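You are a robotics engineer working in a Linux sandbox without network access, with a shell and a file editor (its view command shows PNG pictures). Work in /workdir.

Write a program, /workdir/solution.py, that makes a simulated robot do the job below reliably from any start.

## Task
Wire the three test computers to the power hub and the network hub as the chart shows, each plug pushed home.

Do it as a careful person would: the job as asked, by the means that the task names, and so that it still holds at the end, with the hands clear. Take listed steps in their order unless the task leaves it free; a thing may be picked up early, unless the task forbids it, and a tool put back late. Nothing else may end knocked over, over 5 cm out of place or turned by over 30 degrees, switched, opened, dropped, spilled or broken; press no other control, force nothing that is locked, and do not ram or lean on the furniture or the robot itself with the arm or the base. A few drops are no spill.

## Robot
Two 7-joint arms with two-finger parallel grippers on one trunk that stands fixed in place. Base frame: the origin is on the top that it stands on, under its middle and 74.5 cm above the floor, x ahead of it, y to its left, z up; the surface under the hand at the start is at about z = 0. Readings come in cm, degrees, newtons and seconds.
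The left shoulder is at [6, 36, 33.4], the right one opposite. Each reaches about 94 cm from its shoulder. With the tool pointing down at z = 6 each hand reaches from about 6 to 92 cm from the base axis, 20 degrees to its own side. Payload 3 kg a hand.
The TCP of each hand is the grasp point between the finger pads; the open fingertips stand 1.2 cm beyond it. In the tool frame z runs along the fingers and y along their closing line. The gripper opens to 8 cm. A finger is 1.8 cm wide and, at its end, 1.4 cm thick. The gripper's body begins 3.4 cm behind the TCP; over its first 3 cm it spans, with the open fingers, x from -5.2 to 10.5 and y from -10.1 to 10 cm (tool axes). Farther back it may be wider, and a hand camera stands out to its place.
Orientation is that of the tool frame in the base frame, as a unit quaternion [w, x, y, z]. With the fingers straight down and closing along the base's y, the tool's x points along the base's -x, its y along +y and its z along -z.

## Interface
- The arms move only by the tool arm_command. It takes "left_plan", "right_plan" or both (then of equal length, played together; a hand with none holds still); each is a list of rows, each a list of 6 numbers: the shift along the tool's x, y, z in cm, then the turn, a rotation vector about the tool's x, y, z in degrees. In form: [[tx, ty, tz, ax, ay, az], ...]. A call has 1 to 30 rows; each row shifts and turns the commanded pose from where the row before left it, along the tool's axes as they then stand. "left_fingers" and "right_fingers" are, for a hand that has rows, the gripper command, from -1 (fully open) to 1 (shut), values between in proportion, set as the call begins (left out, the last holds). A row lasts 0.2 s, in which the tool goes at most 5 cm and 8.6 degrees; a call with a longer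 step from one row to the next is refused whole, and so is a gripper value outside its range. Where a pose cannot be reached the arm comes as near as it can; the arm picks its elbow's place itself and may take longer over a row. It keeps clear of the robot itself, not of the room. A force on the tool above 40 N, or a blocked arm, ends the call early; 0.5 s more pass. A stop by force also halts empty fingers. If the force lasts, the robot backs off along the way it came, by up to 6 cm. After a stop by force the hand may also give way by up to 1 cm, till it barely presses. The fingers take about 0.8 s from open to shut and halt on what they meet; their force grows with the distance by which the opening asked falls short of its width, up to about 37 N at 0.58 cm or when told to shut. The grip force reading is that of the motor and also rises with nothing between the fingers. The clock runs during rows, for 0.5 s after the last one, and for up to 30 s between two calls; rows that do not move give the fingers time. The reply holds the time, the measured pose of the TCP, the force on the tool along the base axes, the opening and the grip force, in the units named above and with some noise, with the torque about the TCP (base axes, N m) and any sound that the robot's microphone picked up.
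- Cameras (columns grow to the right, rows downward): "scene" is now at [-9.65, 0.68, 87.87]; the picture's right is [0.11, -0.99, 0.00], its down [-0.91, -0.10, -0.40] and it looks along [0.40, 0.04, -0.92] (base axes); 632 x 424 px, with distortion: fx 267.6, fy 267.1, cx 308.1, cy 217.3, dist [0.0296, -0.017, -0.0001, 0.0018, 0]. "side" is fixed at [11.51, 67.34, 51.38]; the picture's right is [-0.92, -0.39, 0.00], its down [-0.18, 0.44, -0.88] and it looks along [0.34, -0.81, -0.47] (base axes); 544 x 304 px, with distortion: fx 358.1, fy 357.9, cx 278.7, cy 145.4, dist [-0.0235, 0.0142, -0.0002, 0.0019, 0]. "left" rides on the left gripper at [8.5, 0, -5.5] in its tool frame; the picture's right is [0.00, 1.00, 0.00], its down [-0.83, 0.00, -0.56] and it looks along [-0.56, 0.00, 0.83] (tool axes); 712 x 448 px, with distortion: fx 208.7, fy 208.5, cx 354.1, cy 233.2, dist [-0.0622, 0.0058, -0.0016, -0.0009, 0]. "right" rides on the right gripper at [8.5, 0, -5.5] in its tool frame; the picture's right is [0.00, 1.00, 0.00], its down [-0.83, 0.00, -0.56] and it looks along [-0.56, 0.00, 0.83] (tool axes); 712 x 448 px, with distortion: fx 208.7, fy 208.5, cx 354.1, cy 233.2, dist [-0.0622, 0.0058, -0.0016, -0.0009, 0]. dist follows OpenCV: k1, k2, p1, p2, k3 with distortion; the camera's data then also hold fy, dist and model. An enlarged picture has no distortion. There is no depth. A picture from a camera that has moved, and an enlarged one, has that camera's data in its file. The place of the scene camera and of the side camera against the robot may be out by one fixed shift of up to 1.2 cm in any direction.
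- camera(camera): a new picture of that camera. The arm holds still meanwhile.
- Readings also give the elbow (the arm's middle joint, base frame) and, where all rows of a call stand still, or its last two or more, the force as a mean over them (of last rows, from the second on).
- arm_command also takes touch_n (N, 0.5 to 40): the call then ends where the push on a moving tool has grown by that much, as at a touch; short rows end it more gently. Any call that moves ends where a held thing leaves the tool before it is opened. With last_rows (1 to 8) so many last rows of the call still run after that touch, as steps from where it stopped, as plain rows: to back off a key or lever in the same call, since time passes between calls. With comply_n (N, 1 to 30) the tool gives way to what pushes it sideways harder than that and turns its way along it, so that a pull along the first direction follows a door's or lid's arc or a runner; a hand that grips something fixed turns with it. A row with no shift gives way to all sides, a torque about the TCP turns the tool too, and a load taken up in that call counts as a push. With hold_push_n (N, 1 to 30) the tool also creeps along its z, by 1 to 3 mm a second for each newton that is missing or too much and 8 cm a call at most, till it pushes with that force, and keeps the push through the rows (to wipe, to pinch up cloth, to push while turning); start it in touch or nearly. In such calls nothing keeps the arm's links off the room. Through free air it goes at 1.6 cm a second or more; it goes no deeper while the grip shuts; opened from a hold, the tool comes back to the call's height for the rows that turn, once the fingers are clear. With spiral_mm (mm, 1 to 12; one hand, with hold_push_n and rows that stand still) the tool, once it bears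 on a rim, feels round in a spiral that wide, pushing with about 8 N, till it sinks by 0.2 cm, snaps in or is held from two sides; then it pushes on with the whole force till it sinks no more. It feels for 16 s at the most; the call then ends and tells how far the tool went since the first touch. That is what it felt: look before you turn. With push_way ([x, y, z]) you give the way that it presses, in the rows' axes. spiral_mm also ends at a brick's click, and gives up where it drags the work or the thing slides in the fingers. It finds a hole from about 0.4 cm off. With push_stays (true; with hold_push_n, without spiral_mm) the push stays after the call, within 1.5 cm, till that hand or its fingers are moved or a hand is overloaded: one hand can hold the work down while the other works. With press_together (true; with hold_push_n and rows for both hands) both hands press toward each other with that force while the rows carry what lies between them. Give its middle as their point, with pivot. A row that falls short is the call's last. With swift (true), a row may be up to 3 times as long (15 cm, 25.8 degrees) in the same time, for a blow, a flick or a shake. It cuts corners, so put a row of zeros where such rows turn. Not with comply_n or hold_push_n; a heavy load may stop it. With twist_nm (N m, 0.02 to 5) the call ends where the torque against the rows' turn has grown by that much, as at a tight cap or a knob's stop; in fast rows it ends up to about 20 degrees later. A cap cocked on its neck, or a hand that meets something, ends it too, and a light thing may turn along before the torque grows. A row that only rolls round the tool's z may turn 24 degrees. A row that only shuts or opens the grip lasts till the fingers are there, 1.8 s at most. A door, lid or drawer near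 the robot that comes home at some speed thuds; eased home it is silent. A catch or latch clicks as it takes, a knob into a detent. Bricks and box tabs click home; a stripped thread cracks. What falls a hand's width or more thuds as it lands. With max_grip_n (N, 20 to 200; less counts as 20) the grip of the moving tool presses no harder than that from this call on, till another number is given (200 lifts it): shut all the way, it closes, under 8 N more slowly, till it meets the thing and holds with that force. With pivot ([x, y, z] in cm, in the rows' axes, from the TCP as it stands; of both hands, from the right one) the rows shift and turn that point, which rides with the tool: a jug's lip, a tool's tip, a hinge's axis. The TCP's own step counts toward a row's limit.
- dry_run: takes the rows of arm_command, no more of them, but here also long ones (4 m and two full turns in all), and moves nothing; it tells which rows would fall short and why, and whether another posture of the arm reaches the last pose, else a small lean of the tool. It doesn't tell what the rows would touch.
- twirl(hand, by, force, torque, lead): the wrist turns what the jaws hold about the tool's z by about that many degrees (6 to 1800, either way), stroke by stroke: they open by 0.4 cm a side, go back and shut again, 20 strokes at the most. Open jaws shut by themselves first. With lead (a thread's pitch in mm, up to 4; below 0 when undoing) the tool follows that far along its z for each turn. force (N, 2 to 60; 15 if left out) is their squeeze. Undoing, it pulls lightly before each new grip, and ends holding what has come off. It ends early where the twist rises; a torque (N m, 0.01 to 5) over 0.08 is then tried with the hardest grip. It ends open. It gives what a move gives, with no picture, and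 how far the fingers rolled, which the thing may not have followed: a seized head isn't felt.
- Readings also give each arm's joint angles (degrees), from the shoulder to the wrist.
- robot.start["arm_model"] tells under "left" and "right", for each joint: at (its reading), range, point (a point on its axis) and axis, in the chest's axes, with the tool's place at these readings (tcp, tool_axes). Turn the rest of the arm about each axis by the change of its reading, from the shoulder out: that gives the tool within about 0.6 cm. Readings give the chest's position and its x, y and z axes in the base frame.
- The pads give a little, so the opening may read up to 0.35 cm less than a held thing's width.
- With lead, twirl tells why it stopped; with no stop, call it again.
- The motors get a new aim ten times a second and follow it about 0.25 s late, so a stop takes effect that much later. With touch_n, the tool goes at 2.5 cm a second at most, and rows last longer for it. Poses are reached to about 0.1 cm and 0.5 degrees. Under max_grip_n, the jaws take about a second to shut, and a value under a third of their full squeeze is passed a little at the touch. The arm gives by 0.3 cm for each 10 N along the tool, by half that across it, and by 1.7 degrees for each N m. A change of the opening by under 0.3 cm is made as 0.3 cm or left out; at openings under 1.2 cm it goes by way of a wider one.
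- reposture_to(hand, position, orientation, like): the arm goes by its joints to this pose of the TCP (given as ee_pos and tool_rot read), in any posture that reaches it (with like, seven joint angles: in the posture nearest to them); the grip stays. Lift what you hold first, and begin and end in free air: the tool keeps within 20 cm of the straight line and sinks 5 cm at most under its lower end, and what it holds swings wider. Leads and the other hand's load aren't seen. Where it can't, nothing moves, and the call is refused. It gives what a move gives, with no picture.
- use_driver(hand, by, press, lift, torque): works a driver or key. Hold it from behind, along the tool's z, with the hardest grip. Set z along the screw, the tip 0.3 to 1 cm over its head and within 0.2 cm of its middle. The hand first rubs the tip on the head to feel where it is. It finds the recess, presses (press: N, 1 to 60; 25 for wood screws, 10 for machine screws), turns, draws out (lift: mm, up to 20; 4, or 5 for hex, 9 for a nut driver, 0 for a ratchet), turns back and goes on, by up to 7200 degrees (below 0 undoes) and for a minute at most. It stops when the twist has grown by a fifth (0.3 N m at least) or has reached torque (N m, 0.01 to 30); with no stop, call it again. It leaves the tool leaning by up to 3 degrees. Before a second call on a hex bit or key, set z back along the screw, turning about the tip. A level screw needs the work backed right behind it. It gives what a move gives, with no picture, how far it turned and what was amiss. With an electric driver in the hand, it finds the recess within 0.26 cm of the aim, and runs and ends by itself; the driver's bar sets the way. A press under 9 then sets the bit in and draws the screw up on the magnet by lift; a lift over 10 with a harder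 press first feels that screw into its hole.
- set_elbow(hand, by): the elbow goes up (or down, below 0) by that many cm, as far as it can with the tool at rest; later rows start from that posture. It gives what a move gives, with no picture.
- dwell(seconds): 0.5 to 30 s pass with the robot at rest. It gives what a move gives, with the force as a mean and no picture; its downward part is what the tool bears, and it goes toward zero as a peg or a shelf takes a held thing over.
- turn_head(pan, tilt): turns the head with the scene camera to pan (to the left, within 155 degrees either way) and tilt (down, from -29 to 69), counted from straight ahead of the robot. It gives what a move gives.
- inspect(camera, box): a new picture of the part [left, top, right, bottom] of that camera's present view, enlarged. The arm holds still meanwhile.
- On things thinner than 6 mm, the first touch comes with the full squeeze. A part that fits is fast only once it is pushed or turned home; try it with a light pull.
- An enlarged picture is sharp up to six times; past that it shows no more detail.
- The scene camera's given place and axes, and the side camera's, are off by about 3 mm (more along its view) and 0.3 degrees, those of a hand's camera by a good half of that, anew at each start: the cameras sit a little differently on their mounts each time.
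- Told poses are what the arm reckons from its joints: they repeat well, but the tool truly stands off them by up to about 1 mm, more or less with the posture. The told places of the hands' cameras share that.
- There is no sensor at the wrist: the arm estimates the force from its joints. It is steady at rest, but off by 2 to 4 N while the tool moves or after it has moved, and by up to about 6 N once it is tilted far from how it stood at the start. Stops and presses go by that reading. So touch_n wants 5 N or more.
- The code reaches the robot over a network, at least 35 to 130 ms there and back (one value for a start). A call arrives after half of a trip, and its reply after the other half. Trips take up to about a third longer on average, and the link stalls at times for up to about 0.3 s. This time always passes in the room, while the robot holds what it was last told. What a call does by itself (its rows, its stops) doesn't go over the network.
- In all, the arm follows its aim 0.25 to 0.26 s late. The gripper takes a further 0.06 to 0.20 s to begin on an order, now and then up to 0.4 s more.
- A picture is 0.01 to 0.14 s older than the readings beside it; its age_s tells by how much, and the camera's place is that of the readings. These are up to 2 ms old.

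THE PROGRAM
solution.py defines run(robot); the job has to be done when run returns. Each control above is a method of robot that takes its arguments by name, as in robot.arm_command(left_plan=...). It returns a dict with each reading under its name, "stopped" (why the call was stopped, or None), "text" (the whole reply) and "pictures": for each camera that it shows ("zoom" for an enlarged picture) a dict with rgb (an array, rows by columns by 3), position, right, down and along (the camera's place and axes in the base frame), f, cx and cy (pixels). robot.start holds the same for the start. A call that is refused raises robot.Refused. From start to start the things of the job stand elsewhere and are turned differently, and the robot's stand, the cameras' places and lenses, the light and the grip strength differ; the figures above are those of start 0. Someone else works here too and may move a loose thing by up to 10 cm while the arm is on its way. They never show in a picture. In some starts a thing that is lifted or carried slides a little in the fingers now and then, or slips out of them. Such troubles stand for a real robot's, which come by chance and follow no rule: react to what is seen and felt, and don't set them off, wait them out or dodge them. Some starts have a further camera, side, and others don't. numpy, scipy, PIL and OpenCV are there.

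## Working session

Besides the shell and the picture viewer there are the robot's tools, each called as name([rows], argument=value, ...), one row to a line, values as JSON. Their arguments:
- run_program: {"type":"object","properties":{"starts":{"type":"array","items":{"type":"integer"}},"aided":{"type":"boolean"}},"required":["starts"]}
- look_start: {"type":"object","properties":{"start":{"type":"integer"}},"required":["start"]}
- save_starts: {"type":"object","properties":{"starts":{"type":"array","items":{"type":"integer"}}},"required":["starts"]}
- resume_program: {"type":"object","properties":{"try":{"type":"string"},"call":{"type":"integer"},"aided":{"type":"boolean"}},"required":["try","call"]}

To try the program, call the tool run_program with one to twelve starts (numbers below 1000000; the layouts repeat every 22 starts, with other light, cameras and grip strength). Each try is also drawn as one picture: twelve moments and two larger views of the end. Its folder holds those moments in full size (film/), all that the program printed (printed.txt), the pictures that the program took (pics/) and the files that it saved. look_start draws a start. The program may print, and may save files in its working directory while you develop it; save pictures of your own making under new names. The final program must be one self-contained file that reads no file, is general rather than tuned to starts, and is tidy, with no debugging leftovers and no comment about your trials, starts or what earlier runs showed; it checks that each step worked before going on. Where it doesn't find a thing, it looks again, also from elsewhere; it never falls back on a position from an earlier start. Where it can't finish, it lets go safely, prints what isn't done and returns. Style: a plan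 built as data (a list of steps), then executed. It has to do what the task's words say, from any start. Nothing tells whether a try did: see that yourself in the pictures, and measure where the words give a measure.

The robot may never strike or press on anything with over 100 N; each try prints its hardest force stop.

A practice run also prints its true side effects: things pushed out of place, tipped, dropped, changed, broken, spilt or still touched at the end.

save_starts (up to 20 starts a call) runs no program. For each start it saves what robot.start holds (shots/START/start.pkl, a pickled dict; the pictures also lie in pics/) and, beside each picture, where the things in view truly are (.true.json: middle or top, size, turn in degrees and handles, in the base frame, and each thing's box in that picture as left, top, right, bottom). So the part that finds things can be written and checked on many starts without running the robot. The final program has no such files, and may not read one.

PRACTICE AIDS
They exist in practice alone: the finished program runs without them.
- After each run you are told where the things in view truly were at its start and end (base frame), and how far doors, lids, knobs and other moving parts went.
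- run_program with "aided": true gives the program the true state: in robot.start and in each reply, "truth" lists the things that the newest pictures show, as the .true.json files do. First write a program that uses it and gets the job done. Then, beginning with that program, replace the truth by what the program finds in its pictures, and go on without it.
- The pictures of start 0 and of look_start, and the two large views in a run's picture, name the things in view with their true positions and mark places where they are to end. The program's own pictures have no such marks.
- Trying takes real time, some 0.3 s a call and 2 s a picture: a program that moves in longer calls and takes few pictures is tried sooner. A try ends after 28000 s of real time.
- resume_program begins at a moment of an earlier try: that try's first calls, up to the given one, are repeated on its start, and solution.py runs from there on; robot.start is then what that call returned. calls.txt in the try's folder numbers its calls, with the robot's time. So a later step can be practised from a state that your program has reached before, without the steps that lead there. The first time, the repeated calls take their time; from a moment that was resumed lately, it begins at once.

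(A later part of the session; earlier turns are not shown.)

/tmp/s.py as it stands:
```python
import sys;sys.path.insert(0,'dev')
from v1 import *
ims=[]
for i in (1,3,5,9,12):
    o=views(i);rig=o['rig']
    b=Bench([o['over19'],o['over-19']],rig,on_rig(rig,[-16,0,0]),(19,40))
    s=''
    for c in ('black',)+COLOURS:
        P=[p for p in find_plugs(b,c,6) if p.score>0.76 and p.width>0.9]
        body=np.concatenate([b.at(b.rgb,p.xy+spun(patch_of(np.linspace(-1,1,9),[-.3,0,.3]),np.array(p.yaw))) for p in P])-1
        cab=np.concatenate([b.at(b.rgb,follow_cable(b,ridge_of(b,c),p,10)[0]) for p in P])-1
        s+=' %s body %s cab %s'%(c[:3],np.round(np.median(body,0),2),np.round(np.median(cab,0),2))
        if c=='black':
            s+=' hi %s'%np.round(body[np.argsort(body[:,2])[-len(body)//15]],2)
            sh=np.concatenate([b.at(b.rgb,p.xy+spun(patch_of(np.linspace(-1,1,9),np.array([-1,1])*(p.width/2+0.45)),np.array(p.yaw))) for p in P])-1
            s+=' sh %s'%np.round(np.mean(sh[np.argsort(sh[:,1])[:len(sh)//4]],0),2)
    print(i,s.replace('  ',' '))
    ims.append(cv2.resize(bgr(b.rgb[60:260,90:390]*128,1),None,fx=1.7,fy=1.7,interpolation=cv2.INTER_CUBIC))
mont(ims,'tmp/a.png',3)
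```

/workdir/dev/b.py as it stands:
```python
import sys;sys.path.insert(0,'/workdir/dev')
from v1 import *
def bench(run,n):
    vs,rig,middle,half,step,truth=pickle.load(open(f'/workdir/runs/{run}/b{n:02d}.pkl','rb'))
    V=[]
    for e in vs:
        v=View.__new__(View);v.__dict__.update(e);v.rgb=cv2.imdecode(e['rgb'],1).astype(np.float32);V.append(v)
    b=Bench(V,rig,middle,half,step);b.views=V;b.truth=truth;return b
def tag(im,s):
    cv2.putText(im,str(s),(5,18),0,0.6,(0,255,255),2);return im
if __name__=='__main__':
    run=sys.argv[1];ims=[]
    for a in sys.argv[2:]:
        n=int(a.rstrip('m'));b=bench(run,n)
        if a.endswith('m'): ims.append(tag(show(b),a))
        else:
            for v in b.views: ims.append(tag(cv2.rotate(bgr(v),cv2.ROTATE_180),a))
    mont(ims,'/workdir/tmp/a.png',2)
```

run_program(starts=[106,128])

```text
start 106: the program ran to its end; ended at 802 s after 429 calls; force stops 0; side effects: none; picture: runs/036_start106/film.png
truly, at the start (base frame, cm): power lead middle [21.7, 6.6, 0.3]; flat power plug middle [31.7, 8.3, 0.5], turned -93.0 degrees; round power plug middle [31.4, 3.7, 0.6], turned -93.0 degrees; power lead middle [17.9, -2.8, 0.3]; flat power plug middle [28.0, -3.2, 0.5], turned -106.0 degrees; round power plug middle [26.8, -7.7, 0.6], turned -106.0 degrees; power lead middle [26.4, -14.1, 0.3]; flat power plug middle [34.5, -7.5, 0.5], turned -61.0 degrees; round power plug middle [35.9, -12.0, 0.6], turned -60.0 degrees; red patch lead middle [14.6, -21.8, 0.4]; red patch plug middle [24.9, -21.9, 0.7], turned -104.0 degrees; red patch plug middle [23.9, -26.5, 0.6], turned -103.0 degrees; yellow patch lead middle [30.3, -50.0, 0.3]; yellow patch plug middle [37.0, -42.3, 0.6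], turned -54.0 degrees; yellow patch plug middle [39.8, -46.0, 0.6], turned -54.0 degrees; blue patch lead middle [25.3, -21.2, 0.4]
truly, at the end (base frame, cm): power lead middle [29.8, -1.3, 2.5]; flat power plug middle [39.2, 4.6, 4.2], turned -90.0 degrees; round power plug middle [39.2, -7.2, 4.2], turned -90.0 degrees; power lead middle [30.4, -7.0, 2.4]; flat power plug middle [39.1, 1.2, 4.2], turned -90.0 degrees; round power plug middle [39.2, -15.2, 4.2], turned -90.0 degrees; power lead middle [31.2, -12.7, 2.2]; flat power plug middle [39.2, -2.2, 4.2], turned -90.0 degrees; round power plug middle [39.1, -23.2, 4.1], turned -90.0 degrees; red patch lead middle [22.5, -35.6, 0.3]; red patch plug middle [28.7, -43.1, 0.7], turned -149.0 degrees; red patch plug middle [30.5, -41.7, 0.6], turned -122.0 degrees; yellow patch lead middle [30.3, -50.0, 0.3]; yellow patch plug middle [37.0, -42.3, 0.6], turned -54.0 degrees; yellow patch plug middle [39.8, -46.0, 0.6], turned -54.0 degrees; blue patch lead middle [30.2, -34.2, 2.2]
aborted

start 128: the program ran to its end; ended at 930 s after 532 calls; force stops 0; side effects: none; picture: runs/036_start128/film.png
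truly, at the start (base frame, cm): power lead middle [21.7, 6.6, 0.3]; flat power plug middle [31.7, 8.3, 0.5], turned -93.0 degrees; round power plug middle [31.4, 3.7, 0.6], turned -93.0 degrees; power lead middle [17.9, -2.8, 0.3]; flat power plug middle [28.0, -3.2, 0.5], turned -106.0 degrees; round power plug middle [26.8, -7.7, 0.6], turned -106.0 degrees; power lead middle [26.4, -14.1, 0.3]; flat power plug middle [34.5, -7.5, 0.5], turned -61.0 degrees; round power plug middle [35.9, -12.0, 0.6], turned -60.0 degrees; red patch lead middle [14.6, -21.8, 0.4]; red patch plug middle [24.9, -21.9, 0.7], turned -104.0 degrees; red patch plug middle [23.9, -26.5, 0.6], turned -103.0 degrees; yellow patch lead middle [30.3, -50.0, 0.3]; yellow patch plug middle [37.0, -42.3, 0.6], turned -54.0 degrees; yellow patch plug middle [39.8, -46.0, 0.6], turned -54.0 degrees; blue patch lead middle [25.3, -21.2, 0.4]
truly, at the end (base frame, cm): power lead middle [29.8, -1.3, 2.4]; flat power plug middle [39.1, 4.6, 4.2], turned -90.0 degrees; round power plug middle [39.2, -7.2, 4.2], turned -90.0 degrees; power lead middle [30.3, -7.1, 2.1]; flat power plug middle [39.1, 1.2, 4.1], turned -89.0 degrees; round power plug middle [39.2, -15.2, 4.2], turned -90.0 degrees; power lead middle [31.2, -12.7, 2.4]; flat power plug middle [39.1, -2.2, 4.2], turned -89.0 degrees; round power plug middle [39.2, -23.2, 4.2], turned -90.0 degrees; red patch lead middle [29.1, -30.2, 3.6]; red patch plug middle [39.3, -31.7, 4.1], turned -91.0 degrees; red patch plug middle [34.5, -23.2, 0.7], turned -56.0 degrees; yellow patch lead middle [30.3, -50.0, 0.3]; yellow patch plug middle [37.0, -42.3, 0.6], turned -54.0 degrees; yellow patch plug middle [39.8, -46.0, 0.6], turned -54.0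 degrees; blue patch lead middle [31.2, -29.6, 5.4]
aborted
```

```bash
cd /workdir; python dev/s.py 036 | grep -v regrip | cut -c1-170; python dev/q.py 036_start106 3 24; python - <<'E'
import cv2,numpy as np
a=cv2.imread('/workdir/tmp/a.png');h=a.shape[0]//8;cv2.imwrite('/workdir/tmp/a.png',np.vstack([a[:h],a[3*h:]]))
E
```

```text
== 036_start106 aborted
  jump#251 False 1.76 [72. 51. 2. 89. -11. 37. 16.] [72. 48. 2. 90. -11. 39. 16.] P([26.8 -31.5 2.9] y-65 p4 r5)
  jump#253 False 2.10 [72. 51. 1. 90. -11. 36. 17.] [72. 48. 2. 90. -11. 39. 16.] P([26.5 -31. 1.6] y-65 p4 r5)
  jump#255 False 6.91 [68. 30. 6. 97. -5. 49. 10.] [71. 42. 3. 92. -10. 42. 15.] P([26.1 -29.7 20.] y-66 p4 r0)
  #256 pick_up -> False () 18.39 | <red patch [26.7 -31.2] y-45 s1.00 w1.54> G([26.5 -31. 1.6] y-65 p4 r5 o3.1 b0.0 direct c2.7) in[0.3 -0.5] NETWORK 1 left
  #276 put_down P([25.4 -31.2 1.4] y-20 p-4 r0) 4.00 -> | <red patch [26.7 -31.2] y-45 s1.00 w1.54> G([22.9 -27.4 1.4] y-30 p-4 r-0 o2.4 b5.3 c7.2) in[0.5 1.4] NETWORK 1 
  #280 choose_end -> None
  #283 choose_end -> None
  jump#291 False 7.66 [40. 55. 45. 90. -31. 56. -100.] [60. 50. 18. 76. -11. 69. 19.] P([20. -30.1 8.4] y-192 p12 r0)
  #291 pick_up -> False () 9.71 | <red patch [19.7 -30.1] y168 s0.42 w0.43> G([20. -30.1 1.5] y-192 p12 r0 o2.2 b0.0 direct c0.2) red NET left
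  #309 put_down P([31. -35. 1.5] y0 p14 r0) 7.40 -> | <red patch [29. -32.7] y-13 s0.95 w1.59> G([28.8 -32.7 1.4] y-13 p4 r-0 o2.4 b0.0 direct c0.0) NETWORK 1 left
  #313 choose_end -> None
  jump#331 False 8.30 [86. 35. -13. 90. -17. 59. 104.] [65. 45. 13. 84. -37. 59. 116.] P([29.3 -29.3 20.] y20 p22 r0)
  jump#332 False 6.04 [63. 35. 15. 90. -35. 64. 114.] [65. 45. 13. 84. -38. 59. 116.] P([29.1 -28.9 20.] y20 p22 r0)
  jump#333 False 6.04 [63. 35. 15. 90. -35. 64. 114.] [65. 45. 13. 84. -38. 59. 116.] P([29.1 -28.9 20.] y20 p22 r0)
  snag#328 5
  #333 put_down P([29.9 -31.2 1.6] y20 p22 r0) 7.40 -> | <red patch [31.7 -34.9] y-11 s1.00 w1.40> G([31.4 -34.9 1.5] y-11 p12 r-0 o2.2 b0.0 direct c0.2) red NET left
  jump#334 False 23.53 [32. 4. 26. 109. 19. 82. 53.] [65. 45. 13. 84. -38. 59. 116.] P([28.8 -12. 36.4] y0 p-25 r0)
  #368 put_down P([20.4 -25. 1.6] y0 p-22 r0) 4.00 -> | <red patch [31. -29.] y11 s0.96 w1.49> G([21.1 -29.7 1.6] y-22 p-22 r-0 o2.0 b10.3 c7.1) in[0.1 0.3] red NET left
  jump#417 True 7.21 [63. 46. 19. 73. -18. 61. 44.] [44. 57. 52. 70. -47. 70. 56.] P([25.5 -37.2 20.] y-40 p4 r0)
  #417 put_down P([26. -39.1 1.4] y-40 p4 r0) 4.00 -> | <red patch [26.9 -30.] y-42 s1.00 w1.60> G([23.5 -27. 1.4] y-28 p4 r-0 o2.4 b4.3 c6.2) in[0.4 1.5] NETWORK 1 left
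  ABORT
   {'in': 8, 'sweep': 7, 'roll': 4, 'spiral': 0} True t=427 cpu=49
== 036_start128 aborted
  #239 spirals 1 | <black flat [32.7 7.6] y47 s0.92 w1.70> G([32.3 7.5 1.7] y39 p12 r-5 o2.8 b0.0 direct c0.8) POWER 1 right
  #269 spirals 1 | <red patch [27.1 -30.8] y-42 s1.00 w1.45> G([27. -30.6 1.6] y-62 p4 r5 o3.0 b0.0 direct c2.1) in[0.3 -0.5] NETWORK 1 left
  jump#285 False 7.79 [82. 38. -6. 111. -16. 29. 91.] [80. 52. -7. 84. -9. 46. 101.] P([22.8 -24. 4.] y0 p12 r0)
  jump#288 False 0.89 [80. 52. -7. 84. -9. 45. 101.] [80. 54. -7. 83. -9. 45. 101.] P([27.9 -31.5 3.8] y20 p12 r0)
  jump#290 True 8.78 [81. 33. -8. 91. -9. 57. 99.] [48. 38. 33. 90. -36. 64. 114.] P([27.3 -29.6 20.] y20 p12 r0)
  #290 put_down P([22.8 -24. 1.5] y0 p12 r0) 4.00 -> | <red patch [33.4 -26.4] y80 s0.84 w1.39> G([30.7 -35.6 1.5] y30 p12 r0 o2.7 b9.3 c10.7) in[0.2 -0.3] red NET left
  jump#306 False 4.89 [76. 37. -2. 112. -5. 31. 99.] [74. 46. -2. 95. -4. 39. 96.] P([23.5 -22.6 4.] y20 p4 r0)
  jump#307 True 11.84 [75. 49. -2. 94. -4. 37. 96.] [43. 57. 35. 91. -47. 48. 119.] P([26.5 -28.5 1.5] y19 p4 r0)
  jump#309 False 1.58 [42. 55. 36. 93. -46. 49. 118.] [43. 57. 35. 91. -47. 48. 119.] P([26.5 -28.5 3.8] y19 p4 r0)
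  snag#308 5
  #313 put_down P([23.5 -22.6 1.4] y20 p4 r0) 4.00 -> 9.6 | <red patch [36.7 -26.7] y47 s0.75 w0.05> G([28.8 -33.6 1.4] y18 p4 r0 o2.4 b10.3 c8.3) in[0.2 -0.6] red NET le
  #331 pick_up -> False (0.07) 18.58 | <red patch [36.6 -26.1] y41 s0.78 w0.80> G([30.9 -30.4 1.5] y23 p12 r0 o1.7 b6.8 c8.7) in[0.6 0.9] red NET left
  jump#346 False 7.16 [87. 39. -11. 111. -10. 28. 87.] [84. 51. -13. 87. -3. 45. 99.] P([22.8 -24. 4.] y0 p12 r0)
  jump#349 False 0.89 [85. 51. -13. 87. -3. 44. 99.] [84. 53. -13. 87. -3. 42. 100.] P([27.8 -30.7 3.8] y21 p12 r0)
  jump#351 False 11.77 [87. 32. -15. 94. -5. 56. 98.] [84. 53. -13. 87. -3. 42. 100.] P([27.1 -28.7 20.] y21 p12 r0)
  jump#352 False 11.79 [87. 32. -15. 94. -5. 56. 98.] [84. 53. -13. 87. -3. 42. 100.] P([27.1 -28.7 20.] y21 p12 r0)
  jump#353 False 11.78 [87. 32. -15. 94. -5. 56. 98.] [84. 53. -13. 87. -3. 42. 100.] P([27.1 -28.7 20.] y21 p12 r0)
  snag#348 5
  #353 put_down P([22.8 -24. 1.5] y0 p12 r0) 4.00 -> | <red patch [36.2 -26.6] y58 s0.80 w0.34> G([30.9 -34.7 1.5] y34 p12 r0 o2.1 b9.3 c9.9) in[0.5 -0.7] red NET left
  jump#354 False 22.05 [65. 16. -9. 92. 23. 87. 52.] [84. 53. -13. 87. -3. 42. 100.] P([31.8 -18. 36.4] y0 p-25 r0)
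  heard#355 pop [31.8 -18.02 36.36]
  seat 59 blue NET False
  seat 61 NETWORK 3 False
  #376 press_home NETWORK 3 -> None
  #383 press_home blue NET -> None
  #383 connect red NET-NETWORK 1 -> False t=654 cpu=70
  jump#429 True 6.32 [95. 54. -29. 79. 14. 55. 101.] [77. 50. -4. 79. -10. 55. 113.] P([29.1 -32.1 8.4] y33 p12 r0)
  jump#438 False 6.68 [77. 38. -1. 111. -22. 30. 95.] [78. 50. -5. 87. -12. 45. 109.] P([22.8 -24. 4.] y0 p12 r0)
  snag#440 5
  #445 put_down P([22.8 -24. 1.5] y0 p12 r0) 4.00 -> 11.12 | <red patch [36.5 -26.] y41 s0.77 w1.10> G([29.1 -32.1 1.5] y33 p12 r0 o1.3 b9.3 c9.3) in[0.7 -1.] red NET lef
  jump#463 True 5.22 [80. 36. -7. 86. -8. 61. 106.] [60. 38. 18. 85. -25. 64. 116.] P([28.8 -30.3 20.] y29 p12 r0)
  #463 pick_up -> False (0.07) 18.54 1.8 | <red patch [36.5 -25.6] y45 s0.89 w1.35> G([29.4 -32.2 1.5] y29 p12 r0 o1.7 b9.3 c9.7) in[0.5 -1.5] red NET left
  #481 pick_up -> False (0.07) 18.53 | <red patch [36.5 -25.5] y43 s0.91 w1.30> G([30. -31.2 1.5] y28 p12 r0 o1.7 b8.3 c11.9) in[-0. 1.3] red NET left
  #496 pick_up -> False (0.07) 18.45 1.81 | <red patch [36.5 -25.6] y42 s0.89 w1.35> G([31.2 -30.3 1.5] y21 p12 r0 o2.1 b6.8 c11.6) in[-0.1 0.3] red NET left
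  snag#513 8
  #521 put_down P([29.1 -26.6 1.5] y40 p12 r0) 4.00 -> 11.03 | <red patch [36.4 -25.3] y42 s0.96 w1.35> G([32.2 -28.9 1.5] y6 p12 r0 o2.7 b5.3 c14.0) in[0.1 -0.6] red NET
  #526 look_closely -> (B92 None)
  #527 choose_end -> None
  ABORT
   {'in': 10, 'sweep': 10, 'roll': 4, 'spiral': 2} True t=724 cpu=77
25
```

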